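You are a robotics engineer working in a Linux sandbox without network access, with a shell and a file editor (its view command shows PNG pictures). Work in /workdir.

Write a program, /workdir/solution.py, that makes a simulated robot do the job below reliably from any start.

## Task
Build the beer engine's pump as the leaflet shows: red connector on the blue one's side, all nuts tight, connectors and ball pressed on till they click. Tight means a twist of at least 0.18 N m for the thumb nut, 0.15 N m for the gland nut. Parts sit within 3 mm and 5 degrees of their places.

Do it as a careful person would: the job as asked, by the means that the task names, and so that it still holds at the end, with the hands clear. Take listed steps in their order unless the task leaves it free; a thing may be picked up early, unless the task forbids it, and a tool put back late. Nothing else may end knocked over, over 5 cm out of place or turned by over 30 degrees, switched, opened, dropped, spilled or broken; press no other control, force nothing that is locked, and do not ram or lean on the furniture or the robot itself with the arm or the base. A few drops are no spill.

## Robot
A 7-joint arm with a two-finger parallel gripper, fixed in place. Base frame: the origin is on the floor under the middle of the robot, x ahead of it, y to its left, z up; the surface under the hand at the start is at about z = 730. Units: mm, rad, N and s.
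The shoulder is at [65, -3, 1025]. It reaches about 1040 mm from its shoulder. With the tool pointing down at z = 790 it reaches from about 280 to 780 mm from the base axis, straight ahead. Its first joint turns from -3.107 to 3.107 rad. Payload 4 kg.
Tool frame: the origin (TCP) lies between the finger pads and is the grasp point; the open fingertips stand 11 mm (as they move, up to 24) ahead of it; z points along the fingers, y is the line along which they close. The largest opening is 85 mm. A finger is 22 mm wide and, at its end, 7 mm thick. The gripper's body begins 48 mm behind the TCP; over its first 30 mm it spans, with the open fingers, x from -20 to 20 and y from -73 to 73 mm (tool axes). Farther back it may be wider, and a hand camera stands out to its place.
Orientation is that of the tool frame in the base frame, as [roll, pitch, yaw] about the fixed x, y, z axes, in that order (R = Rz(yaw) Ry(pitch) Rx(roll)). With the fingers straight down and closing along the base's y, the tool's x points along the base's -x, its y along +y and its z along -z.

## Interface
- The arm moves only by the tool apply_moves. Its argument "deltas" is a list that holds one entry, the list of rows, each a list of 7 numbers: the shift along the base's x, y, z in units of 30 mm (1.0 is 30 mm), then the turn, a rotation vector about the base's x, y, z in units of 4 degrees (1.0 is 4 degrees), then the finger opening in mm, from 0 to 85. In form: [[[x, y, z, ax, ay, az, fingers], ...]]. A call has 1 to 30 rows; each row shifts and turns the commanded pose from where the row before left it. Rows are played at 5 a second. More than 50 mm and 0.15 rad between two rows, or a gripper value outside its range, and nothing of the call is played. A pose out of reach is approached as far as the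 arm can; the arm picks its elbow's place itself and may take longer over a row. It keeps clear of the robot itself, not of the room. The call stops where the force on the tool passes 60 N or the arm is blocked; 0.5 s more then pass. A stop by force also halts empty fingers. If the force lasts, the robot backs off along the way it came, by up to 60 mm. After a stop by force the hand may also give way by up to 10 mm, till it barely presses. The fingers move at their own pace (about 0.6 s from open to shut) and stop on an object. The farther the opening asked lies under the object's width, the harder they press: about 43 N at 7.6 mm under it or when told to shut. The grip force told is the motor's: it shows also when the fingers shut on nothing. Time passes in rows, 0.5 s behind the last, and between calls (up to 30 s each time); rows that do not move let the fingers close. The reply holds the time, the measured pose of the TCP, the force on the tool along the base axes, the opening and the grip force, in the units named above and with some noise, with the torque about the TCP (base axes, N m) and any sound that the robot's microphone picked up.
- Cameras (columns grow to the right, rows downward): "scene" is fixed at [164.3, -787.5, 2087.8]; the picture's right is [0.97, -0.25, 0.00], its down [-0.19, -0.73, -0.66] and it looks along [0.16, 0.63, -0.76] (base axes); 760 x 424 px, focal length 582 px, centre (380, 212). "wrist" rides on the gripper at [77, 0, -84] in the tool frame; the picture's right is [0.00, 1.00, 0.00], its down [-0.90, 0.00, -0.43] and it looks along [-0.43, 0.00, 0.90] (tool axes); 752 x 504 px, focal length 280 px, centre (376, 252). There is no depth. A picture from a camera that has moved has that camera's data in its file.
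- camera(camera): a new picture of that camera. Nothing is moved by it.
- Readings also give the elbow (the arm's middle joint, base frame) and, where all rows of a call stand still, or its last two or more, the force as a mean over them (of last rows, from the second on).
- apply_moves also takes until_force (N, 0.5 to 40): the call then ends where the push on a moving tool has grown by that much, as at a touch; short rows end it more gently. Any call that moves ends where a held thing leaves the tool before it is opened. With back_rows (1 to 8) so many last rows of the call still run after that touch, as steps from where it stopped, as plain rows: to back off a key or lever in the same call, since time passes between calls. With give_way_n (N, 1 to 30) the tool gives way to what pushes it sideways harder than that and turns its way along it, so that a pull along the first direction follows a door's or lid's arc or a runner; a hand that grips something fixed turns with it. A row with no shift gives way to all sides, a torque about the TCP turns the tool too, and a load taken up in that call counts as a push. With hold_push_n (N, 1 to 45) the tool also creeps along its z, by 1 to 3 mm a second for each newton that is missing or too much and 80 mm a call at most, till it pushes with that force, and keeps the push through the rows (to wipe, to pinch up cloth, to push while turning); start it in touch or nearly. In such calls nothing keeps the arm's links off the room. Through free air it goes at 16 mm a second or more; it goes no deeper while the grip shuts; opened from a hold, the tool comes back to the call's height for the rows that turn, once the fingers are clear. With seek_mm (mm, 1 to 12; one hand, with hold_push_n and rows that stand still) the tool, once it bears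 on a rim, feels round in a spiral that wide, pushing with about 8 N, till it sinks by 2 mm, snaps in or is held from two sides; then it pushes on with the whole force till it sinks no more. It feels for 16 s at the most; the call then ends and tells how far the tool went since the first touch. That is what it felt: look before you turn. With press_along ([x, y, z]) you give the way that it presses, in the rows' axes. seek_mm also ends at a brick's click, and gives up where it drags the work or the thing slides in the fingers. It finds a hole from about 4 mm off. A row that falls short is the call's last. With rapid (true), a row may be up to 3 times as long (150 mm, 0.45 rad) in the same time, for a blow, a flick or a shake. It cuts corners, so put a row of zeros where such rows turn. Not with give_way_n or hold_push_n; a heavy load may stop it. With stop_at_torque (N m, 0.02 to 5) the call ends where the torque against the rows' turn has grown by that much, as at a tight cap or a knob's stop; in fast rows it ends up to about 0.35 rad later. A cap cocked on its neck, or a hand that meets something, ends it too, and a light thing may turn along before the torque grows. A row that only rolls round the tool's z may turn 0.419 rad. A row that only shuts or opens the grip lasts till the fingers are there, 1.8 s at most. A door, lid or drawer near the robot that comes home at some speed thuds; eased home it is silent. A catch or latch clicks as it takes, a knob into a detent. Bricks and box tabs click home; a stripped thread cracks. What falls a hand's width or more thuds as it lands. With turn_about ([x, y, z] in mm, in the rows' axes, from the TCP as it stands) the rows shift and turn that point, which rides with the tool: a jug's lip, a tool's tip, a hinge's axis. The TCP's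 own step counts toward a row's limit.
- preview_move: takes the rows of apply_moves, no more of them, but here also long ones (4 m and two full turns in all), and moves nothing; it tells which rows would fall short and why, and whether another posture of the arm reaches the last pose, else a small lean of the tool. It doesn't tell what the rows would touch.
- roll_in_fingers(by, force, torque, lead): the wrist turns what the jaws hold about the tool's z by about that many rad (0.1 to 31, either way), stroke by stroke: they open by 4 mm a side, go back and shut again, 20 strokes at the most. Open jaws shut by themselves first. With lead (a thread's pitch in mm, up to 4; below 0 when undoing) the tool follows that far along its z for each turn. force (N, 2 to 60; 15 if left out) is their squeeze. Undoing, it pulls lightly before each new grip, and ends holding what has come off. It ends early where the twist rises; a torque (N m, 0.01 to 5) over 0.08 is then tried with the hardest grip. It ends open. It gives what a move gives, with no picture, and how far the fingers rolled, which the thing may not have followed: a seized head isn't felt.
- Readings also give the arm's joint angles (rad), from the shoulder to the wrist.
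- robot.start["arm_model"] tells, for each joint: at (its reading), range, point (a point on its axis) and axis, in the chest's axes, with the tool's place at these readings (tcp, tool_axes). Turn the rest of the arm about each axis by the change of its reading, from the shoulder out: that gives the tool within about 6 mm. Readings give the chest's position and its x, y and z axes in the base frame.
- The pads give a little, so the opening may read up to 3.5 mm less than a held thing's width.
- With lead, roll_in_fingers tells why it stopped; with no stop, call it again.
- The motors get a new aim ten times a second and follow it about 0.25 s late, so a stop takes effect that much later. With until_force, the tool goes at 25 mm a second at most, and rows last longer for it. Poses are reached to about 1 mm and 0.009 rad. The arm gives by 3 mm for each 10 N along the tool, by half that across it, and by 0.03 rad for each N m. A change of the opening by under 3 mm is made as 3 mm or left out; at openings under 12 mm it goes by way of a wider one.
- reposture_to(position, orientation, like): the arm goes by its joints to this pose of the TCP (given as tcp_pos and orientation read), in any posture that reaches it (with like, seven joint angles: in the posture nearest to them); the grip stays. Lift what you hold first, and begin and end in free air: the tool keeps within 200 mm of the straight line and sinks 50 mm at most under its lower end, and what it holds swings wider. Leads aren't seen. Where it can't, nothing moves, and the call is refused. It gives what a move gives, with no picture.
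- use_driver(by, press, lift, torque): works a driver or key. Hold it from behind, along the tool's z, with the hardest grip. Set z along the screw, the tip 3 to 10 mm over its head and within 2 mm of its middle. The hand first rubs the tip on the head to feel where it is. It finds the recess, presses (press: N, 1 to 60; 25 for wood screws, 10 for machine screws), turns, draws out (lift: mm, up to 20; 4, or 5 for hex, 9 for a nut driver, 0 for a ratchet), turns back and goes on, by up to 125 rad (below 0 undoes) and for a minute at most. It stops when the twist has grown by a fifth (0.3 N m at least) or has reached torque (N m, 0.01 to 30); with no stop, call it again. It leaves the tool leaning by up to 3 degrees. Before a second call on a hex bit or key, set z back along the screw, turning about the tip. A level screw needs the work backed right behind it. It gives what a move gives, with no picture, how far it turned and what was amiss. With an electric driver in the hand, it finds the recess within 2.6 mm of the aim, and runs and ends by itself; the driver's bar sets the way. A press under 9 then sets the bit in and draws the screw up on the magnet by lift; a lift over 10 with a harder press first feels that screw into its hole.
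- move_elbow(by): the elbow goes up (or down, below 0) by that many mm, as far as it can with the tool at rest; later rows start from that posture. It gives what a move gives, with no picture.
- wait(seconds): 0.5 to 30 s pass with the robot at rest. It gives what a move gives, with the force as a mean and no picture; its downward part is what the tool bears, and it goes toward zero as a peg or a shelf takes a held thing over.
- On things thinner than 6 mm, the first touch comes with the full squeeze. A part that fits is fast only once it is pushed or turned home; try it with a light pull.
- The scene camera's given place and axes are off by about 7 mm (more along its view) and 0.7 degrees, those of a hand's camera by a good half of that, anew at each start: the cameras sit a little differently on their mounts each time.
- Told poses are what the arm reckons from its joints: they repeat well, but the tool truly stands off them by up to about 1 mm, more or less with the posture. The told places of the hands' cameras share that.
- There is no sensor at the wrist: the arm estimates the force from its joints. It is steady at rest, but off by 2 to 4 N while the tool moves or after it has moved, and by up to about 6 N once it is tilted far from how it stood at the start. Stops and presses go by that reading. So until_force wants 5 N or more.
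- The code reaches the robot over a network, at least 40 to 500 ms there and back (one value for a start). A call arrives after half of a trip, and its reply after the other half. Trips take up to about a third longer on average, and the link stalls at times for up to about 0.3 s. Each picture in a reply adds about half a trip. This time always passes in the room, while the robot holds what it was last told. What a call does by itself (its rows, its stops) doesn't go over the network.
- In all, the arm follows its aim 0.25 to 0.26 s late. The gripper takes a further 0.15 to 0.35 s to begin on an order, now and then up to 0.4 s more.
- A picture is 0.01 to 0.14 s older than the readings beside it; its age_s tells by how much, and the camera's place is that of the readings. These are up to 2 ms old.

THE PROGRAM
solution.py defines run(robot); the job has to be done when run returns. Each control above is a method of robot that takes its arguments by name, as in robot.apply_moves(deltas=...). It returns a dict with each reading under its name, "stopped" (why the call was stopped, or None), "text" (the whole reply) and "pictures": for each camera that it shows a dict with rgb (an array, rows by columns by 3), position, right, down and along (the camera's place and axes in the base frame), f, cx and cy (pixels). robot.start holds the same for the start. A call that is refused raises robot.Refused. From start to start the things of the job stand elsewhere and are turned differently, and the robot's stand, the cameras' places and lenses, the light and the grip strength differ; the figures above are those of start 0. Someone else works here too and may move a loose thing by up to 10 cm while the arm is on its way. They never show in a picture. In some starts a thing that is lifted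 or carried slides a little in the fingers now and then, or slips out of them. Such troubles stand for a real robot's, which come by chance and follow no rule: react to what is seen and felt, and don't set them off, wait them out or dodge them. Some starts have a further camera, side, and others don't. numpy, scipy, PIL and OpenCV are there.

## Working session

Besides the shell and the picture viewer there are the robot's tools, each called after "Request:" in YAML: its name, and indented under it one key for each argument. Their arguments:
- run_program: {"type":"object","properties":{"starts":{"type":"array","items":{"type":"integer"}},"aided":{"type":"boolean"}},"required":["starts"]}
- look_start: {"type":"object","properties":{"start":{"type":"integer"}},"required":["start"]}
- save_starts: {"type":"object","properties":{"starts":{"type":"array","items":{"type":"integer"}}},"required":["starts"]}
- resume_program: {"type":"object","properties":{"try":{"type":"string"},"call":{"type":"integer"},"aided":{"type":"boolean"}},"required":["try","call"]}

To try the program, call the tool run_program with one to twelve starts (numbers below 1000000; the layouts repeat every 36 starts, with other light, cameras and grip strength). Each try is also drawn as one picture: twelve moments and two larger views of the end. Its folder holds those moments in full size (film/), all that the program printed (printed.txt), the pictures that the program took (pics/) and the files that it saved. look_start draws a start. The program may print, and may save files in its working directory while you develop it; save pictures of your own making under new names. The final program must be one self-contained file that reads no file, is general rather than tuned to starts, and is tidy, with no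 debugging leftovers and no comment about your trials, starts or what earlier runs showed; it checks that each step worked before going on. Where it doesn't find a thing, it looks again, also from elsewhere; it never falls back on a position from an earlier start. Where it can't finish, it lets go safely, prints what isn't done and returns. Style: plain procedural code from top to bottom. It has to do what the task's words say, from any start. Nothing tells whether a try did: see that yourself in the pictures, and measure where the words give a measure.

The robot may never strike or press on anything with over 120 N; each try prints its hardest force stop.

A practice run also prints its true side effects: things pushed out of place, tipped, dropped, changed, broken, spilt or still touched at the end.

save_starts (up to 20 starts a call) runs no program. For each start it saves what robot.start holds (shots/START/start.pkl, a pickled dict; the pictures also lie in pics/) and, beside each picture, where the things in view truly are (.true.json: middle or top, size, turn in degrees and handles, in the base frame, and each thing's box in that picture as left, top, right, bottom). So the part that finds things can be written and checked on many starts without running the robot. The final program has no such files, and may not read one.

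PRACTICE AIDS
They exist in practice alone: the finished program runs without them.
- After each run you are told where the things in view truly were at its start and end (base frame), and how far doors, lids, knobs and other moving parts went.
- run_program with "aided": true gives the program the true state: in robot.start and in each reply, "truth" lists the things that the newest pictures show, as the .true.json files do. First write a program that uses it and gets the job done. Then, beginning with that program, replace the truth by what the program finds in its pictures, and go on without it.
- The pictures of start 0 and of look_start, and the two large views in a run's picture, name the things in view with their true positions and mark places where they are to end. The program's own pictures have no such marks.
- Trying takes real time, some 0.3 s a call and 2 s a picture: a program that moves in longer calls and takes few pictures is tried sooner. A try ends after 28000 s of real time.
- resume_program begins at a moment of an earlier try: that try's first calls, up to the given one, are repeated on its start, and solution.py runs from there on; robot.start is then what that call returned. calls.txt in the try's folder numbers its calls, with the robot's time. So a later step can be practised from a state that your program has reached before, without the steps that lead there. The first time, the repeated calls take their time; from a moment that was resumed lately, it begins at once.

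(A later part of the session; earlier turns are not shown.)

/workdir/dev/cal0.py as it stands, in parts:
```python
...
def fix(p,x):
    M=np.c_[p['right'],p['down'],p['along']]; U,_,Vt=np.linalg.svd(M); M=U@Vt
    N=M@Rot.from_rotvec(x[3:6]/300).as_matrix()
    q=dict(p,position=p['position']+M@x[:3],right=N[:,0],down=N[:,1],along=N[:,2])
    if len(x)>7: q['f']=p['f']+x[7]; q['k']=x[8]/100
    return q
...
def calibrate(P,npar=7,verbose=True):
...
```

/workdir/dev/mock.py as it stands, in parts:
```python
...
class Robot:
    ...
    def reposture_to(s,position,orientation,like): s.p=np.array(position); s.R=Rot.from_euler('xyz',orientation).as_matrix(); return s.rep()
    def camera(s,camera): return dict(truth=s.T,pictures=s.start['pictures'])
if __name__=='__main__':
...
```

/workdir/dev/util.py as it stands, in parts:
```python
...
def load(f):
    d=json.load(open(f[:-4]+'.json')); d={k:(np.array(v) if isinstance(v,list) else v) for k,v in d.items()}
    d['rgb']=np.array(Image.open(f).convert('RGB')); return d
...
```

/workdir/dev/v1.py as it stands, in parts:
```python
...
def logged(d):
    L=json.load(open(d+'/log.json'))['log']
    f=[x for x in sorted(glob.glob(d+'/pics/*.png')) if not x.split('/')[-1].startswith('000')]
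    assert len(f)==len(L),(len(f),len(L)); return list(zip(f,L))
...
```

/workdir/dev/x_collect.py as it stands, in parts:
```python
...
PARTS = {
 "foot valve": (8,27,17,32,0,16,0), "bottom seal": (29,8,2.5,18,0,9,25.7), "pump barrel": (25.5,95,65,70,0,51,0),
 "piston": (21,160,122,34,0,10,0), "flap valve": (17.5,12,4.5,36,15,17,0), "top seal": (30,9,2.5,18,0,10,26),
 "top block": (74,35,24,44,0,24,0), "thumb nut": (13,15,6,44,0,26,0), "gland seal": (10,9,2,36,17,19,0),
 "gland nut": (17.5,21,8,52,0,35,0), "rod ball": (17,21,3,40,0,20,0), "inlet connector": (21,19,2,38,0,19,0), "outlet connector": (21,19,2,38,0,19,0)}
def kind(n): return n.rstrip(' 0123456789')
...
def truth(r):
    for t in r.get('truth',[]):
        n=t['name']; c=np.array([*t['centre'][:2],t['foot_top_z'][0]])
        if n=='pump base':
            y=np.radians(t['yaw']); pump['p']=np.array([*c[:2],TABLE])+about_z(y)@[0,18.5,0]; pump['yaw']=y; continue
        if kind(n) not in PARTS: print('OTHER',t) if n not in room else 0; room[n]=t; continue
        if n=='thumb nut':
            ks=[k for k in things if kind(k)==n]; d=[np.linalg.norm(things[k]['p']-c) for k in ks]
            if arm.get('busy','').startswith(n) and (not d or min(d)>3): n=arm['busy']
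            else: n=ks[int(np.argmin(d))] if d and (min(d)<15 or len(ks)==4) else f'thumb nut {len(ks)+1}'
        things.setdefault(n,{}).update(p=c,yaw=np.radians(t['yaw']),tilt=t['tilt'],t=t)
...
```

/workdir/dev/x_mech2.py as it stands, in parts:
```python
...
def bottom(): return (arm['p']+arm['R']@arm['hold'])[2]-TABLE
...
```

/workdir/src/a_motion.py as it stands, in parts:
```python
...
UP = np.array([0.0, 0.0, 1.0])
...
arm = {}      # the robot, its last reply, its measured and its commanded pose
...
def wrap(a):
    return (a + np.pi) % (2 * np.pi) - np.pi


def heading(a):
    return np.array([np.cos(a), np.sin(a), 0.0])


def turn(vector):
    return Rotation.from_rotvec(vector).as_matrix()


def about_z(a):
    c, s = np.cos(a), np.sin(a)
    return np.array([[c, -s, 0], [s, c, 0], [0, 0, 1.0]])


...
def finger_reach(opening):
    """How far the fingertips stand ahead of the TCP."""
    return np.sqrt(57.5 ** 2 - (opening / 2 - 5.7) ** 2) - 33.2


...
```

View /workdir/runs/016_start47/film.png

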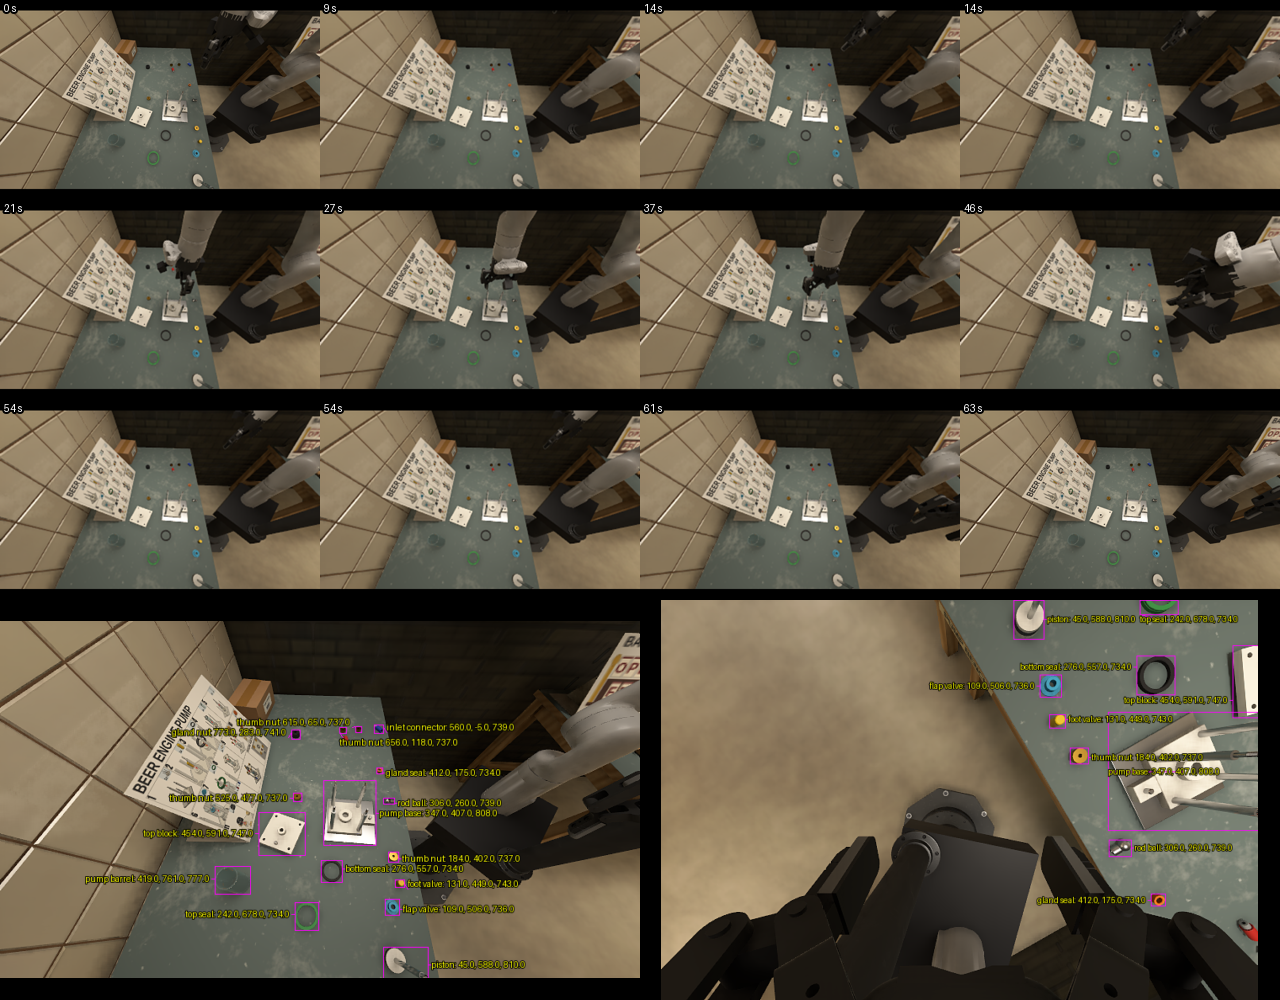

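```bash
cd /workdir; cat > src/b_shapes.py <<'E'

# ---------------------------------------------------------------- the shapes of the parts
# A shape is a list of pieces in the part's own frame: z along its axis, 0 at its bottom.

def rod(radius, low, high, x=0.0, y=0.0):
    return ("rod", radius, low, high, x, y)


def slab(x0, x1, y0, y1, low, high):
    return ("slab", x0, x1, y0, y1, low, high)


def rim(radius, height, x=0.0, y=0.0, facing=1):
    """A circle on a face that looks up (or down), such as the mouth of a hole."""
    return ("rim", radius, height, x, y, facing)


def globe(radius, height):
    return ("globe", radius, height)


STUDS = [(40, 40), (-40, 40), (-40, -40), (40, -40)]
INLET, OUTLET = (0, -77), (0, -40)
CONNECTOR = [rod(9.3, 0, 30), rod(7, 30, 40), rim(5, 0, facing=-1)]
SHAPES = {
    "base": [slab(-75, 75, -96, 59, 0, 5), slab(-52, 52, -52, 52, 5, 26), slab(-16, 16, -93, -52, 5, 26),
             rod(5, 26, 38, *INLET), rod(21.3, 26, 41), rim(9.5, 41)]
            + [rod(6, 26, 132, *s) for s in STUDS] + [rod(3, 132, 156, *s) for s in STUDS],
    "foot valve": [rod(8, 0, 27)],
    "bottom seal": [rod(29, 0, 8), rim(22.5, 8)],
    "barrel": [("glass", 25.5, 0, 95, 0, 0), rim(22.5, 95)],
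    "piston": [rod(21, 0, 22), rod(5, 22, 147), rod(4, 147, 159.5)],
    "flap valve": [rod(17.5, 0, 3), rod(10, 3, 12), rim(6, 12)],
    "top seal": [rod(30, 0, 9), rim(22.5, 9)],
    "top block": [slab(-52, 52, -52, 52, 8.5, 20.5), rod(12, 20.5, 35), rim(6, 35), rod(5, 20.5, 32.5, *OUTLET)]
                 + [rim(4, 20.5, *s) for s in STUDS],
    "thumb nut": [rod(13, 5, 15), rod(8, 0, 5), rim(3.3, 15)],
    "gland seal": [rod(10, 0, 9), rim(5.8, 9)],
    "gland nut": [rod(17.5, 0, 21), rim(6, 21)],
    "ball": [rod(7.5, 0, 15), globe(10.3, 22.7)],
    "blue connector": CONNECTOR,
    "red connector": CONNECTOR,
}
E
cat > src/c_vision.py <<'E'

# ---------------------------------------------------------------- pictures

def aim_camera(view, trim):
    """Sets a view's camera: the place that was told, trimmed by a shift and a turn."""
    view["eye"] = view["told eye"] + view["told axes"] @ trim[:3]
    view["axes"] = view["told axes"] @ turn(trim[3:] / 300)
    return view


def make_view(picture, p, R, opening):
    rgb = picture["rgb"].astype(np.float32)
    light = np.log(cv2.GaussianBlur(rgb, (0, 0), 0.8) + 15)
    gx, gy = cv2.Sobel(light, -1, 1, 0, scale=1 / 8), cv2.Sobel(light, -1, 0, 1, scale=1 / 8)
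    grain = np.dstack([(gx * gx - gy * gy).sum(2), (2 * gx * gy).sum(2)])
    power = np.linalg.norm(grain, axis=2)
    floor = 8 * np.median(power[:280]) + 1e-4
    u, _, vt = np.linalg.svd(np.c_[picture["right"], picture["down"], picture["along"]])
    view = {"light": light, "rgb": cv2.GaussianBlur(rgb, (0, 0), 0.6), "grain": grain / (power + floor)[..., None],
            "floor": np.sqrt(floor), "told eye": np.array(picture["position"], float), "told axes": u @ vt,
            "f": picture["f"], "centre": np.array([picture["cx"] - 0.5, picture["cy"] - 0.5]),
            "p": p, "R": R, "opening": opening}
    return aim_camera(view, arm["trim"])


def look():
    picture = arm["robot"].camera(camera="wrist")["pictures"]["wrist"]
    return make_view(picture, arm["p"], arm["R"], arm["width"])


def project(view, points):
    local = (points - view["eye"]) @ view["axes"]
    return view["centre"] + view["f"] * local[..., :2] / np.maximum(local[..., 2:], 1)


def read(image, pixels):
    """The image's values at these pixels."""
    flat = pixels.reshape(-1, 2).astype(np.float32)
    padded = np.pad(flat, ((0, -len(flat) % 1024 or 1024), (0, 0))).reshape(-1, 1024, 2)
    values = cv2.remap(image, padded, None, cv2.INTER_LINEAR, borderMode=cv2.BORDER_REPLICATE)
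    return values.reshape(-1, *image.shape[2:])[:len(flat)].reshape(*pixels.shape[:-1], *image.shape[2:])


def hidden(points, eye, shape, slack=0.25):
    """Which points the solid pieces of a shape hide from the eye, all in the shape's frame."""
    ray = eye - points
    ray[abs(ray) < 1e-6] = 1e-6
    out = np.zeros(len(points), bool)
    for what, *size in shape:
        if what == "slab":
            a, b = (np.array(size[0::2]) + slack - points) / ray, (np.array(size[1::2]) - slack - points) / ray
            enter, leave = np.minimum(a, b).max(1), np.maximum(a, b).min(1)
        elif what in ("rod", "globe"):
            n, middle = (2, size[3:]) if what == "rod" else (3, (0, 0, size[1]))
            offset, d = points[:, :n] - middle, ray[:, :n]
            nearest = -(offset * d).sum(1) / (d * d).sum(1)
            spare = (size[0] - slack) ** 2 - ((offset + nearest[:, None] * d) ** 2).sum(1)
            half = np.sqrt(np.maximum(spare, 0) / (d * d).sum(1))
            enter, leave = nearest - half, nearest + half
            if what == "rod":
                a, b = (size[1] + slack - points[:, 2]) / ray[:, 2], (size[2] - slack - points[:, 2]) / ray[:, 2]
                enter, leave = np.maximum(enter, np.minimum(a, b)), np.minimum(leave, np.maximum(a, b))
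        else:
            continue
        out |= np.maximum(enter, 0) < np.minimum(leave, 1)
    return out


def in_sight(view, points):
    """Which points lie in the picture and not behind the fingers."""
    pixels = project(view, points)
    rows, columns = view["light"].shape[:2]
    seen = (pixels > 6).all(1) & (pixels < [columns - 7, rows - 7]).all(1) & ((points - view["eye"]) @ view["axes"][:, 2] > 20)
    low = np.flatnonzero(seen & (pixels[:, 1] > 0.5 * rows))
    t, h = finger_reach(view["opening"]), view["opening"] / 2
    hand = [slab(-22, 22, -45, 45, -80, -46)]
    for x, y0, y1, z0, z1 in ((12.5, h - 1, h + 9, t - 38, t + 1.5), (12.5, h + 2, h + 17, t - 40, t - 4),
                              (22, h + 1, h + 30, t - 55, t - 33), (22, 5, h + 42, -80, t - 46)):
        hand += [slab(-x, x, y0, y1, z0, z1), slab(-x, x, -y1, -y0, z0, z1)]
    seen[low] = ~hidden((points[low] - view["p"]) @ view["R"], (view["eye"] - view["p"]) @ view["R"], hand)
    return seen


def outline(shape, eye, gap):
    """Points about gap apart on the edges of a shape that the eye can see, and the edges' directions."""
    points, along = [], []

    def circle(middle, radius, axes=np.eye(3)):
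        a = np.linspace(0, 2 * np.pi, max(8, int(2 * np.pi * radius / gap)), endpoint=False)
        points.append(middle + radius * np.c_[np.cos(a), np.sin(a), 0 * a] @ axes)
        along.append(np.c_[-np.sin(a), np.cos(a), 0 * a] @ axes)

    def line(a, b):
        n = int(np.linalg.norm(b - a) / gap)
        points.append(a + (b - a) * (np.arange(n)[:, None] + 0.5) / max(n, 1))
        along.append(np.tile((b - a) / np.linalg.norm(b - a), (n, 1)))

    for what, *size in shape:
        if what == "slab":
            corners = np.array([[x, y, z] for x in size[0:2] for y in size[2:4] for z in size[4:6]], float)
            for i in range(8):
                for bit in (1, 2, 4):
                    if not i & bit:
                        line(corners[i], corners[i | bit])
        elif what == "rim":
            if (eye[2] - size[1]) * size[4] > 0.2 * np.linalg.norm(eye - [*size[2:4], size[1]]):
                circle(np.array([*size[2:4], size[1]]), size[0])
        elif what == "globe":
            middle = np.array([0, 0, size[1]])
            share = (size[0] / np.linalg.norm(eye - middle)) ** 2
            circle(middle + (eye - middle) * share, size[0] * np.sqrt(1 - share), np.linalg.svd([eye - middle])[2][[1, 2, 0]])
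        else:
            radius, low, high, x, y = size
            circle(np.array([x, y, low]), radius)
            circle(np.array([x, y, high]), radius)
            away = np.hypot(eye[0] - x, eye[1] - y)
            for side in (1, -1) if away > radius + 0.1 * abs(eye[2] - high) else ():
                edge = [x, y, 0] + radius * heading(np.arctan2(eye[1] - y, eye[0] - x) + side * np.arccos(radius / away))
                line(edge + UP * low, edge + UP * high)
    points, along = np.vstack(points), np.vstack(along)
    ray = (eye - points) / np.linalg.norm(eye - points, axis=1, keepdims=True)
    keep = ~hidden(points, eye, shape) & (abs((ray * along).sum(1)) < 0.97)
    return points[keep], along[keep]


def edges_in(view, shape, p, R, screens=(), gap=2.5):
    """The edge points of a placed shape that show in a view; screens are other placed shapes."""
    points, along = outline(shape, (view["eye"] - p) @ R, gap * np.linalg.norm(view["eye"] - p) / view["f"])
    placed = points @ R.T + p
    keep = in_sight(view, placed)
    for other, q, Q in screens:
        keep &= ~hidden((placed - q) @ Q, (view["eye"] - q) @ Q, other, -1.0)
    return points[keep], along[keep]


def across(view, points, along):
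    """The pixels of edge points, and the unit vectors across the edges there."""
    pixels = project(view, points)
    step = project(view, points + 0.1 * along) - pixels
    return pixels, step[..., ::-1] * [1, -1] / (np.linalg.norm(step, axis=-1, keepdims=True) + 1e-9)


def nearest_edges(view, pixels, normals, reach):
    """How far along each normal the picture's likeliest edge lies, and how plain it is (0 to 1)."""
    steps = np.arange(-2 * reach - 1.5, 2 * reach + 1.6, 0.5)
    lines = pixels[:, None] + steps[:, None] * normals[:, None]
    sideways = (normals[:, ::-1] * [1, -1])[:, None]
    colour = sum(read(view["rgb"], lines + s * sideways) for s in (-1.2, 0, 1.2)) / 3
    slope = np.linalg.norm(colour[:, 2:] - colour[:, :-2], axis=2)
    plain = slope / (colour[:, 1:-1].mean(2) + 15) / view["floor"]
    peak = (slope[:, 1:-1] >= slope[:, 2:]) & (slope[:, 1:-1] > slope[:, :-2])
    worth = peak * plain[:, 1:-1] / (plain[:, 1:-1] + 2) * np.exp(-0.5 * (steps[2:-2] / reach) ** 2)
    i, best = np.arange(len(pixels)), worth.argmax(1) + 1
    before, top, after = slope[i, best - 1], slope[i, best], slope[i, best + 1]
    offset = steps[best + 1] + 0.25 * np.clip((after - before) / (2 * top - before - after + 1e-6), -1, 1)
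    return offset, peak.any(1) * plain[i, best] ** 2 / (plain[i, best] ** 2 + 1)


def fit(shape, p, R, views, slack, screens=(), reaches=(4, 2, 1.2, 1), trim=False):
    """Moves a shape till its edges lie on those of the pictures.

    slack tells how far it may be off: along x, y, z (mm) and about them (rad); 0 holds it.
    With trim, the camera's mount is corrected as well.
    Gives the pose, and the share of the shape's edges that the pictures bear out."""
    slack = np.r_[slack, [8] * 3, [4] * 3] if trim else np.array(slack, float)
    free = np.flatnonzero(slack)
    x, share = np.zeros(len(free)), 0.0

    def placed(x):
        change = np.zeros(len(slack))
        change[free] = x * slack[free]
        for view in views if trim else ():
            aim_camera(view, arm["trim"] + change[6:])
        return p + change[:3], turn(change[3:6]) @ R, change[6:]

    def misses(x):
        q, Q, _ = placed(x)
        return np.concatenate([((project(view, points @ Q.T + q) - found) * normals).sum(1)
                               for view, points, normals, found, _ in matches])

    for reach in reaches:
        q, Q, _ = placed(x)
        matches = []
        for view in views:
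            points, along = edges_in(view, shape, q, Q, screens)
            if len(points) > 5:
                pixels, normals = across(view, points @ Q.T + q, along @ Q.T)
                offset, plain = nearest_edges(view, pixels, normals, reach)
                matches.append((view, points, normals, pixels + offset[:, None] * normals, plain))
        if not matches:
            return p, R, 0.0
        plain = np.concatenate([match[4] for match in matches])
        for _ in range(3):
            miss = misses(x)
            slopes = np.array([(misses(x + 1e-3 * e) - miss) / 1e-3 for e in np.eye(len(x))]).reshape(len(x), len(miss))
            weight = plain / (1 + (miss / (0.6 * reach)) ** 2) / (0.6 + reach) ** 2
            x = x - np.linalg.solve((slopes * weight) @ slopes.T + np.eye(len(x)), (slopes * weight) @ miss + x)
        share = float(np.mean(plain * np.exp(-0.5 * (misses(x) / 0.9) ** 2)))
    q, Q, change = placed(x)
    if trim:
        arm["trim"] = arm["trim"] + change
    return q, Q, share
E
cat > dev/vt.py <<'E'
import sys,os,json,glob,pickle,time,re; sys.path.insert(0,'/workdir/dev')
import numpy as np,cv2
from util import load,sheet
for f in sorted(glob.glob('/workdir/src/[a-d]_*.py')): exec(compile(open(f).read(),f,'exec'),globals())
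np.set_printoptions(precision=2,suppress=True,linewidth=170)
arm['trim']=np.zeros(6)
NAME={'pump base':'base','pump barrel':'barrel','rod ball':'ball','inlet connector':'blue connector','outlet connector':'red connector'}
def runlog(d):
    L=json.load(open(d+'/log.json'))['log']; f=[x for x in sorted(glob.glob(d+'/pics/*.png'),key=lambda x:int(os.path.basename(x).split('_')[0])) if not os.path.basename(x).startswith('000')]
    f=f[-len(L):]; return [dict(file=a,tag=l[0],cam=l[1],p=np.array(l[2]),R=Rotation.from_euler('xyz',l[3]).as_matrix(),w=l[4],truth=l[6] if len(l)>6 else None) for a,l in zip(f,L)]
def V(e): return make_view(load(e['file']),e['p'],e['R'],e['w'])
def truepose(t):
    n=NAME.get(t['name'],t['name']); y=np.radians(t['yaw']); c=np.array(t['centre'])
    if n=='base': return np.array([*c[:2],730])+about_z(y)@[0,18.5,0],about_z(y)
    if t['tilt']>60:
        R=about_z(y)@turn([np.radians(t['tilt']),0,0]); return c-R[:,2]*t['size'][2]/2,R
    return np.array([*c[:2],(t['foot_top_z'][0]+t['foot_top_z'][1]-t['size'][2])/2]),about_z(y)
def alltruth(L):
    T={}
    for e in L:
        for t in e['truth'] or []: T.setdefault((NAME.get(t['name'],t['name']),tuple(t['centre']) if t['name']=='thumb nut' else 0),t)
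    return [(k[0],t) for k,t in T.items()]
def draw(view,items,S=4,pad=10,size=None,tag='',gamma=.75):
    P=[];
    for shape,p,R in items:
        pts,_=edges_in(view,shape,p,R,gap=2.5); P.append(project(view,pts@R.T+p))
    A=np.vstack(P)
    if len(A)==0: A=np.array([[376,252.]])
    lo=np.maximum(A.min(0)-pad,0).astype(int); hi=np.minimum(A.max(0)+pad,[752,504]).astype(int)
    if size: S=size/(hi-lo).max()
    im=(255*(view['rgb'][lo[1]:hi[1],lo[0]:hi[0]]/255)**gamma).clip(0,255).astype(np.uint8); im=cv2.resize(im,None,fx=S,fy=S,interpolation=cv2.INTER_CUBIC)
    for u in (A-lo+.5)*S-.5: cv2.circle(im,(int(u[0]*16),int(u[1]*16)),14,(255,0,255),-1,cv2.LINE_AA,4)
    cv2.putText(im,tag,(2,11),0,.4,(255,255,0)); return im
E
cat > dev/t1.py <<'E'
from vt import *
import cal0
out={}
for d in sorted(glob.glob('runs/016_*')):
    L=runlog(d); T=dict(alltruth(L)); p0,R0=truepose(T['base']); arm['trim']=np.zeros(6)
    B=[V(e) for e in L if e['tag']=='base']; t=time.time()
    p,R,s=fit(SHAPES['base'],p0,R0,B,[10,10,0,0,0,.1],reaches=(8,6,4,3,2,1.5,1.2,1),trim=True)
    print(d,len(B),arm['trim'],p-p0,'%.2f %.2f'%(np.degrees(wrap(np.arctan2(R[1,0],R[0,0])-np.arctan2(R0[1,0],R0[0,0]))),s),'%.1fs'%(time.time()-t))
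    P=[load(e['file']) for e in L if e['tag']=='base']+[load(e['file']) for e in L if e['tag'].endswith('look')][:4]
    try: x=cal0.calibrate(P,7,False); print('     texture         ',x)
    except Exception as e: print(e)
    out[d]=(arm['trim'],p,R)
pickle.dump(out,open('dev/trim016.pkl','wb'))
E
python dev/t1.py
```

```text
runs/016_start38 7 [-2.72   0.601  3.024 -0.235  1.986  0.615] [ 0.362 -0.382  0.   ] 0.44 0.76 0.5s
     texture          [-2.377 -0.256  6.203 -0.372  1.305  1.804  0.75 ]
runs/016_start40 7 [ 1.559  1.933 -2.561 -1.675 -1.138 -0.364] [0.427 0.096 0.   ] 0.44 0.77 0.5s
     texture          [ 1.781  0.56   0.283 -2.281 -1.37  -0.098 -0.326]
runs/016_start41 7 [-0.619  2.157  3.728  0.736 -0.656  0.122] [-2.271  0.064  0.   ] 0.22 0.73 0.6s
     texture          [-1.016  0.735  6.243 -0.052 -0.523  1.155  0.083]
runs/016_start45 7 [ 1.986  1.132 -1.185  1.339  1.637  0.33 ] [-0.431 -0.268  0.   ] 0.29 0.81 0.6s
     texture          [1.629 0.26  1.042 0.959 1.962 0.382 0.514]
runs/016_start47 7 [-0.339  4.395  2.15   2.343  0.014  0.194] [-1.573 -1.041  0.   ] -0.51 0.81 0.6s
     texture          [ 0.081  3.837  3.945  2.259 -1.191  3.817 -0.269]
runs/016_start52 7 [-0.316  2.083 -5.463  0.733  0.444 -1.492] [-1.384  1.315  0.   ] 0.40 0.77 0.6s
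     texture          [-0.615  1.073 -2.18   0.458  0.526 -1.027 -0.563]
runs/016_start58 7 [-1.793 -1.085 -5.759  2.455  1.265 -1.685] [0.114 0.787 0.   ] 0.71 0.80 0.5s
     texture          [-1.543 -2.587 -2.783  1.734  0.861 -0.682 -0.982]
runs/016_start60 7 [ 0.655  1.11  -8.946  2.066  1.213 -0.549] [-0.119  0.495  0.   ] -0.01 0.72 0.5s
     texture          [ 0.604  0.342 -7.419  1.716  1.271 -0.78  -0.03 ]
runs/016_start61 7 [-2.539  3.446  8.666  2.282  1.535  1.295] [-0.125  1.679  0.   ] 0.54 0.70 0.5s
     texture          [-2.738  1.98  10.996  1.315  1.986  0.159 -0.141]
runs/016_start65 7 [ 2.49   0.943 -0.843  0.892  1.285 -1.109] [0.04  0.559 0.   ] 0.22 0.80 0.5s
     texture          [ 2.671 -0.014  1.778  0.484  0.457  1.778 -0.06 ]
runs/016_start67 7 [ 1.263  3.66  -4.162  1.945  1.704 -0.196] [0.308 0.535 0.   ] 0.29 0.83 0.5s
     texture          [ 1.763  2.659 -1.362  1.633  0.677  1.966 -0.269]
runs/016_start71 7 [ 1.562  3.057 -3.143  0.798 -1.25  -0.092] [-0.541  0.167  0.   ] -0.30 0.82 0.5s
     texture          [ 1.409  1.999 -0.951  0.279 -1.065 -0.543  0.431]
```

```bash
cd /workdir && ls -la . src dev runs | head -100 && cat src/a_motion.py
```

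```text
.:
total 56
drwxr-xr-x  8 agent agent  4096 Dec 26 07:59 .
drwxr-xr-x 22 root  root   4096 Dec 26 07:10 ..
drwxr-xr-x  2 agent agent  4096 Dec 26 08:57 dev
drwxr-xr-x  2 agent agent  4096 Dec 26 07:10 pics
drwxr-xr-x 37 agent agent  4096 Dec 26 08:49 runs
drwxr-xr-x 38 agent agent  4096 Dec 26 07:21 shots
-rw-r--r--  1 agent agent 19470 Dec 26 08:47 solution.py
drwxr-xr-x  2 agent agent  4096 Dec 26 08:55 src
drwxr-xr-x  3 agent agent  4096 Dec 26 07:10 start0
-rw-r--r--  1 agent agent  1034 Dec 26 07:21 tab.py

dev:
total 120
drwxr-xr-x 2 agent agent  4096 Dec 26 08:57 .
drwxr-xr-x 8 agent agent  4096 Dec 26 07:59 ..
-rw-r--r-- 1 agent agent  3417 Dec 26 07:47 cal0.py
-rw-r--r-- 1 agent agent   204 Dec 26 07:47 cal12.pkl
-rw-r--r-- 1 agent agent   204 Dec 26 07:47 cal13.pkl
-rw-r--r-- 1 agent agent   204 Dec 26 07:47 cal14.pkl
-rw-r--r-- 1 agent agent   781 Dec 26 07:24 kin.py
-rw-r--r-- 1 agent agent  6763 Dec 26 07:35 lib0.py
-rw-r--r-- 1 agent agent  1813 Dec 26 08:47 mock.py
-rw-r--r-- 1 agent agent  2030 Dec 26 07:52 p1.py
-rw-r--r-- 1 agent agent   658 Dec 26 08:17 sh.py
-rw-r--r-- 1 agent agent   769 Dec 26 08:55 t1.py
-rw-r--r-- 1 agent agent  3206 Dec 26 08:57 trim016.pkl
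-rw-r--r-- 1 agent agent  1822 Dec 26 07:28 util.py
-rw-r--r-- 1 agent agent   575 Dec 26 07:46 v1.py
-rw-r--r-- 1 agent agent   370 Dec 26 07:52 v2.py
-rw-r--r-- 1 agent agent   472 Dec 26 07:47 v3.py
-rw-r--r-- 1 agent agent  1484 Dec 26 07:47 v4.py
-rw-r--r-- 1 agent agent  1104 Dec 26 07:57 v5.py
-rw-r--r-- 1 agent agent  2206 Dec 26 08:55 vt.py
-rw-r--r-- 1 agent agent  7188 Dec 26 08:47 x_collect.py
-rw-r--r-- 1 agent agent 11114 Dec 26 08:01 x_mech.py
-rw-r--r-- 1 agent agent 14834 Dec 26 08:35 x_mech2.py

runs:
total 148
drwxr-xr-x 37 agent agent 4096 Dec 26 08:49 .
drwxr-xr-x  8 agent agent 4096 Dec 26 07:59 ..
drwxr-xr-x  3 agent agent 4096 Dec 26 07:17 002_start1
drwxr-xr-x  4 agent agent 4096 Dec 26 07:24 004_start13
drwxr-xr-x  4 agent agent 4096 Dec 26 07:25 005_start3
drwxr-xr-x  4 agent agent 4096 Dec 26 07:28 006_start13
drwxr-xr-x  4 agent agent 4096 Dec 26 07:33 007_start33
drwxr-xr-x  4 agent agent 4096 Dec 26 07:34 007_start6
drwxr-xr-x  4 agent agent 4096 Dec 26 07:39 008_start6
drwxr-xr-x  4 agent agent 4096 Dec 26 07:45 009_start12
drwxr-xr-x  4 agent agent 4096 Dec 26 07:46 009_start13
drwxr-xr-x  4 agent agent 4096 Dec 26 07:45 009_start14
drwxr-xr-x  4 agent agent 4096 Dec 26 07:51 010_start10
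drwxr-xr-x  4 agent agent 4096 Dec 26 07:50 010_start15
drwxr-xr-x  4 agent agent 4096 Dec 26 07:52 010_start3
drwxr-xr-x  4 agent agent 4096 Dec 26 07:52 010_start6
drwxr-xr-x  4 agent agent 4096 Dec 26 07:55 011_start10
drwxr-xr-x  4 agent agent 4096 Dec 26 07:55 011_start3
drwxr-xr-x  4 agent agent 4096 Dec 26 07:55 011_start6
drwxr-xr-x  4 agent agent 4096 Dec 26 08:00 012_start10
drwxr-xr-x  4 agent agent 4096 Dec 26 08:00 012_start3
drwxr-xr-x  4 agent agent 4096 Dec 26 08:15 013_start10
drwxr-xr-x  4 agent agent 4096 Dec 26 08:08 013_start3
drwxr-xr-x  4 agent agent 4096 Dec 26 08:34 014_start10
drwxr-xr-x  4 agent agent 4096 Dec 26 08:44 015_start10
drwxr-xr-x  4 agent agent 4096 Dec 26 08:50 016_start38
drwxr-xr-x  4 agent agent 4096 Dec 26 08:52 016_start40
drwxr-xr-x  4 agent agent 4096 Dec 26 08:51 016_start41
drwxr-xr-x  4 agent agent 4096 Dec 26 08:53 016_start45
drwxr-xr-x  4 agent agent 4096 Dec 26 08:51 016_start47
drwxr-xr-x  4 agent agent 4096 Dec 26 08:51 016_start52
drwxr-xr-x  4 agent agent 4096 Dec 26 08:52 016_start58
drwxr-xr-x  4 agent agent 4096 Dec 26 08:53 016_start60
drwxr-xr-x  4 agent agent 4096 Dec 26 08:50 016_start61
drwxr-xr-x  4 agent agent 4096 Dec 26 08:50 016_start65
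drwxr-xr-x  4 agent agent 4096 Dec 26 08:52 016_start67
drwxr-xr-x  4 agent agent 4096 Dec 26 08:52 016_start71

src:
total 36
drwxr-xr-x 2 agent agent  4096 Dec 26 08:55 .
drwxr-xr-x 8 agent agent  4096 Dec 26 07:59 ..
-rw-r--r-- 1 agent agent 12282 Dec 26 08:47 a_motion.py
-rw-r--r-- 1 agent agent  1812 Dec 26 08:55 b_shapes.py
-rw-r--r-- 1 agent agent 10308 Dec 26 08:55 c_vision.py
"""Builds the beer engine's pump in the order of the leaflet."""
import cv2
import numpy as np
from scipy.optimize import least_squares
from scipy.spatial.transform import Rotation

# Lengths are in mm and angles in rad. Heights named "z" are in the base frame,
# all other heights count from the table top or from a part's own bottom.
TABLE = 730.0
UP = np.array([0.0, 0.0, 1.0])
SHOULDER = np.array([60.0, 0.0, 1024.75])
UPPER_ARM, FOREARM, HAND = 420.8, 314.3, 309.5
FULL_STRETCH = 726.0

arm = {}      # the robot, its last reply, its measured and its commanded pose
things = {}   # what is known of each loose part
pump = {}     # where the pump stands and what is fitted
room = {}     # leaflet, carton and the patch of table that the parts came from


class Trouble(Exception):
    """A step did not come out as it should."""


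# ---------------------------------------------------------------- geometry

def wrap(a):
    return (a + np.pi) % (2 * np.pi) - np.pi


def heading(a):
    return np.array([np.cos(a), np.sin(a), 0.0])


def turn(vector):
    return Rotation.from_rotvec(vector).as_matrix()


def about_z(a):
    c, s = np.cos(a), np.sin(a)
    return np.array([[c, -s, 0], [s, c, 0], [0, 0, 1.0]])


def bearing(p):
    return np.arctan2(p[1] - SHOULDER[1], p[0] - SHOULDER[0])


def distance_out(p):
    return np.hypot(p[0] - SHOULDER[0], p[1] - SHOULDER[1])


def polar(a, r, z):
    return np.array([SHOULDER[0] + r * np.cos(a), SHOULDER[1] + r * np.sin(a), z])


def hand_axes(yaw, lean=0.0):
    """Fingers down, camera toward yaw; a lean above 0 points the fingers that way too."""
    c, s = np.cos(lean), np.sin(lean)
    return about_z(yaw) @ np.array([[c, 0, s], [0, -1.0, 0], [s, 0, -c]])


def yaw_of(R):
    return np.arctan2(R[0, 1], -R[1, 1])


def joints_for(p, R):
    """The joint angles of a pose with the elbow up, and how far the wrist is from the shoulder."""
    w = np.asarray(p) - R[:, 2] * HAND - SHOULDER
    d = np.linalg.norm(w)
    elbow = np.arccos(np.clip((d * d - UPPER_ARM ** 2 - FOREARM ** 2) / (2 * UPPER_ARM * FOREARM), -1, 1))
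    first = np.arctan2(w[1], w[0])
    second = np.arctan2(np.hypot(w[0], w[1]), w[2]) - np.arctan2(
        FOREARM * np.sin(elbow), UPPER_ARM + FOREARM * np.cos(elbow))
    M = (about_z(first) @ turn([0, second + elbow, 0])).T @ R @ np.diag([-1.0, -1, 1])
    fifth, seventh = -np.arctan2(M[1, 2], M[0, 2]), -np.arctan2(M[2, 1], -M[2, 0])
    sixth = np.arccos(np.clip(M[2, 2], -1, 1))
    if abs(fifth) > np.pi / 2:
        fifth, sixth, seventh = wrap(fifth + np.pi), -sixth, wrap(seventh + np.pi)
    return np.array([first, second, 0, elbow, fifth, sixth, seventh]), d


def reachable(p, R):
    q, d = joints_for(p, R)
    wrist = np.asarray(p) - R[:, 2] * HAND
    return 265 < d < FULL_STRETCH and distance_out(wrist) > 120 and all(abs(q[4:]) < [1.3, 1.98, 2.85])


def finger_reach(opening):
    """How far the fingertips stand ahead of the TCP."""
    return np.sqrt(57.5 ** 2 - (opening / 2 - 5.7) ** 2) - 33.2


# ---------------------------------------------------------------- keeping the hand clear

def hand_points(opening):
    """Points on the skin of the hand, in the tool frame."""
    key = ("hand", round(opening))
    if key not in arm:
        t, h = finger_reach(opening), opening / 2
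        boxes = [(-20, 20, -45, 45, -106, -48, 6), (-38, 38, -40, 40, -300, -103, 13),
                 (-56, -29, -19, 19, -122, -83, 7), (37, 101, -18, 18, -130, -83, 7),
                 (0, 79, -47, 47, -168, -141, 10)]
        for x, y0, y1, z0, z1, gap in ((11, h, h + 8, t - 38, t, 4), (11, h, h + 15, t - 40, t - 6, 4),
                                       (20, min(h, 12), h + 34, t - 62, t - 38, 5),
                                       (8, 20, max(h + 34, 64) + 2, -96, t - 55, 6)):
            boxes += [(-x, x, y0, y1, z0, z1, gap), (-x, x, -y1, -y0, z0, z1, gap)]
        skin = []
        for box in boxes:
            low, high = np.array(box[0:6:2], float), np.array(box[1:6:2], float)
            axes = [np.linspace(a, b, int((b - a) / box[6]) + 2) for a, b in zip(low, high)]
            grid = np.stack(np.meshgrid(*axes), -1).reshape(-1, 3)
            skin.append(grid[((grid == low) | (grid == high))[:, :2].any(1) | (grid[:, 2] == high[2])])
        arm[key] = np.vstack(skin).astype(np.float32)
    return arm[key]


def column(p, top, radius=0.0, half=(0.0, 0.0), yaw=0.0):
    """An obstacle that fills everything from the table up to the height top."""
    return [p[0], p[1], TABLE + top, radius, half[0], half[1], yaw]


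def gap_to(points, columns):
    """The least distance between points and columns."""
    least = 99.0
    low, high = points.min(0), points.max(0)
    for x, y, top, radius, hx, hy, yaw in columns:
        span = radius + np.hypot(hx, hy) + least
        if top + least < low[2] or not (low[0] - span < x < high[0] + span and low[1] - span < y < high[1] + span):
            continue
        near = points[points[:, 2] < top + least]
        if len(near):
            dx, dy, c, s = near[:, 0] - x, near[:, 1] - y, np.cos(yaw), np.sin(yaw)
            side = np.hypot(np.maximum(abs(dx * c + dy * s) - hx, 0), np.maximum(abs(dy * c - dx * s) - hy, 0)) - radius
            over = near[:, 2] - top
            least = min(least, float((np.hypot(np.maximum(side, 0), np.maximum(over, 0))
                                      + np.minimum(np.maximum(side, over), 0)).min()))
    return least


def hand_gap(p, R, opening, columns):
    """How clear the hand is at this pose and on its way straight down to it."""
    skin = hand_points(opening)
    points = skin @ R.T + p
    return min(gap_to(points, columns), points[skin[:, 2] < -20, 2].min() - TABLE)


# ---------------------------------------------------------------- moving

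def note(reply, follow=False):
    """Keeps a reply; after a stop the commanded pose is the measured one again."""
    arm["reply"] = reply
    arm["p"] = np.array(reply["tcp_pos"], float)
    arm["R"] = Rotation.from_euler("xyz", reply["orientation"]).as_matrix()
    arm["width"] = reply["gripper_width"]
    arm["force"] = np.array(reply["wrist_force"], float)
    if follow or reply.get("stopped"):
        arm["aim p"], arm["aim R"] = arm["p"], arm["R"]
    return reply


def play(poses, grip=None, **options):
    """Sends the tool through these poses, one row each."""
    if grip is not None:
        arm["grip"] = float(grip)
    for first in range(0, len(poses), 30):
        rows = []
        for p, R in poses[first:first + 30]:
            spin = Rotation.from_matrix(R @ arm["aim R"].T).as_rotvec()
            rows.append([float(v) for v in (*(p - arm["aim p"]) / 30, *np.degrees(spin) / 4, arm["grip"])])
            arm["aim p"], arm["aim R"] = p, R
        reply = note(arm["robot"].apply_moves(deltas=[rows], **options), follow=any(
            key in options for key in ("hold_push_n", "give_way_n")))
        if reply["stopped"]:
            break
    return reply


def between(p0, R0, p1, R1, step=40.0, swing=0.13):
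    spin = Rotation.from_matrix(R1 @ R0.T).as_rotvec()
    n = int(max(np.linalg.norm(p1 - p0) / step, np.linalg.norm(spin) / swing)) + 1
    return [(p0 + (p1 - p0) * i / n, turn(spin * i / n) @ R0) for i in range(1, n + 1)]


def move(p, R=None, grip=None, step=40.0, **options):
    """A straight move."""
    R = arm["aim R"] if R is None else R
    return play(between(arm["aim p"], arm["aim R"], np.asarray(p, float), R, step), grip, **options)


def shift(by, step=20.0, **options):
    return move(arm["aim p"] + by, step=step, **options)


def set_grip(opening):
    return play([(arm["aim p"], arm["aim R"])], opening)


def pause(seconds=0.5):
    return note(arm["robot"].wait(seconds=seconds))


def settle(p, R, point=np.zeros(3), within=0.3):
    """Trims the command till this point of the tool truly reads where the pose would put it."""
    for _ in range(4):
        miss = p + R @ point - arm["p"] - arm["R"] @ point
        twist = Rotation.from_matrix(R @ arm["R"].T).as_rotvec()
        if np.linalg.norm(miss * [1, 1, 0.4]) < within and np.linalg.norm(twist) < 0.004:
            break
        if np.linalg.norm(miss) > 6:
            raise Trouble("the hand did not reach its place")
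        play([(arm["aim p"] + 0.8 * (p - arm["p"]), turn(0.8 * twist) @ arm["aim R"])])


def change_posture(p, R):
    """Goes by the joints to a pose high over the table, elbow up."""
    try:
        note(arm["robot"].reposture_to(position=[float(v) for v in p], like=[float(v) for v in joints_for(p, R)[0]],
                                       orientation=[float(v) for v in Rotation.from_matrix(R).as_euler("xyz")]), True)
    except arm["robot"].Refused:
        return False
    arm["aim p"], arm["aim R"] = np.array(p, float), R
    return np.linalg.norm(arm["p"] - p) < 5


def drawn_in(p, R, z):
    """The point at height z over p, or nearer to the robot where that is out of reach."""
    q = np.array([p[0], p[1], z])
    wrist = q - R[:, 2] * HAND - SHOULDER
    over = np.hypot(wrist[0], wrist[1]) - np.sqrt(max((FULL_STRETCH - 0.1) ** 2 - wrist[2] ** 2, 1))
    return q - max(over, 0) * heading(np.arctan2(wrist[1], wrist[0]))


def swing_path(p0, R0, p1, R1):
    """Poses along an arc round the robot; the hand turns the way that its last joint allows."""
    q0, q1 = joints_for(arm["p"], arm["R"])[0], joints_for(p1, R1)[0]
    last = arm["reply"]["joint angles"]
    roll = last[6] + last[4] * np.cos(last[5])
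    roll += wrap(q0[6] + q0[4] * np.cos(q0[5]) - roll)
    guess = q1[0] + q1[6] + q1[4] * np.cos(q1[5]) - q0[0] - roll
    total = guess + wrap(yaw_of(R1) - yaw_of(R0) - guess)
    rest = Rotation.from_matrix((about_z(total) @ R0).T @ R1).as_rotvec()
    a0, a1, r0, r1 = bearing(p0), bearing(p1), distance_out(p0), distance_out(p1)
    length = np.linalg.norm([(a1 - a0) * max(r0, r1), r1 - r0, p1[2] - p0[2]])
    n = int(max(length / 40, (abs(total) + np.linalg.norm(rest)) / 0.135)) + 1
    path = []
    for s in np.cumsum([0.5] + [1.0] * (n - 1) + [0.5]) / n:
        R = about_z(total * s) @ R0 @ turn(rest * s)
        p = polar(a0 + (a1 - a0) * s, r0 + (r1 - r0) * s, p0[2] + (p1[2] - p0[2]) * s)
        path.append((drawn_in(p, R, p[2]), R))
    return path


def travel(p, R, grip=None):
    """Up, across at the lowest height that clears everything, and down to the pose."""
    p = np.asarray(p, float)
    if not reachable(p, R):
        raise Trouble("a pose is out of reach")
    skin = hand_points(min(max(arm["width"], arm["grip"] if grip is None else grip), 85))[::3]
    skin = np.vstack([skin, load_points()])
    columns = obstacles()
    for attempt in range(4):
        p0, R0 = arm["aim p"], arm["aim R"]
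        far = np.linalg.norm((p - p0)[:2]) > 60 and max(distance_out(p), distance_out(p0)) > 700
        for z in np.arange(min(p0[2], p[2]), TABLE + 470, 15.0):
            start, end = drawn_in(p0, R0, max(p0[2], z)), drawn_in(p, R, max(p[2], z))
            path = swing_path(start, R0, end, R)
            clouds = (skin @ Q.T + q for q, Q in path)
            if all(cloud[:, 2].min() > TABLE + (40 if far else 10) and gap_to(cloud, columns) > 18 for cloud in clouds):
                break
        poses = between(p0, R0, start, R0, 30) if start[2] > p0[2] + 0.1 else []
        for pose in path:
            poses += between(*(poses[-1] if poses else (p0, R0)), *pose, 49, 0.148)
        if attempt == 2:
            move([*p0[:2], max(p0[2], TABLE + 300)])
            end = drawn_in(p, R, max(p[2], TABLE + 330))
            change_posture(end, R)
        else:
            reply = play(poses, grip)
            if reply["stopped"]:
                raise Trouble("the arm stopped on its way: " + reply["stopped"])
        if np.linalg.norm(arm["p"] - end) < 3 and np.linalg.norm(arm["R"] - R) < 0.03:
            break
        print("SHORT", arm["p"] - end, np.linalg.norm(arm["R"] - R), arm["reply"]["text"])  # DEV
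        arm["aim p"], arm["aim R"] = arm["p"], arm["R"]
    else:
        raise Trouble("the arm did not get to a pose")
    sag = SHOULDER[2] + UPPER_ARM * np.cos(joints_for(end, R)[0][1]) - arm["reply"]["elbow"][2]
    if sag > 25:
        note(arm["robot"].move_elbow(by=float(sag)))
    if np.linalg.norm(end - p) > 0.1:
        move(p, R, step=30)
```

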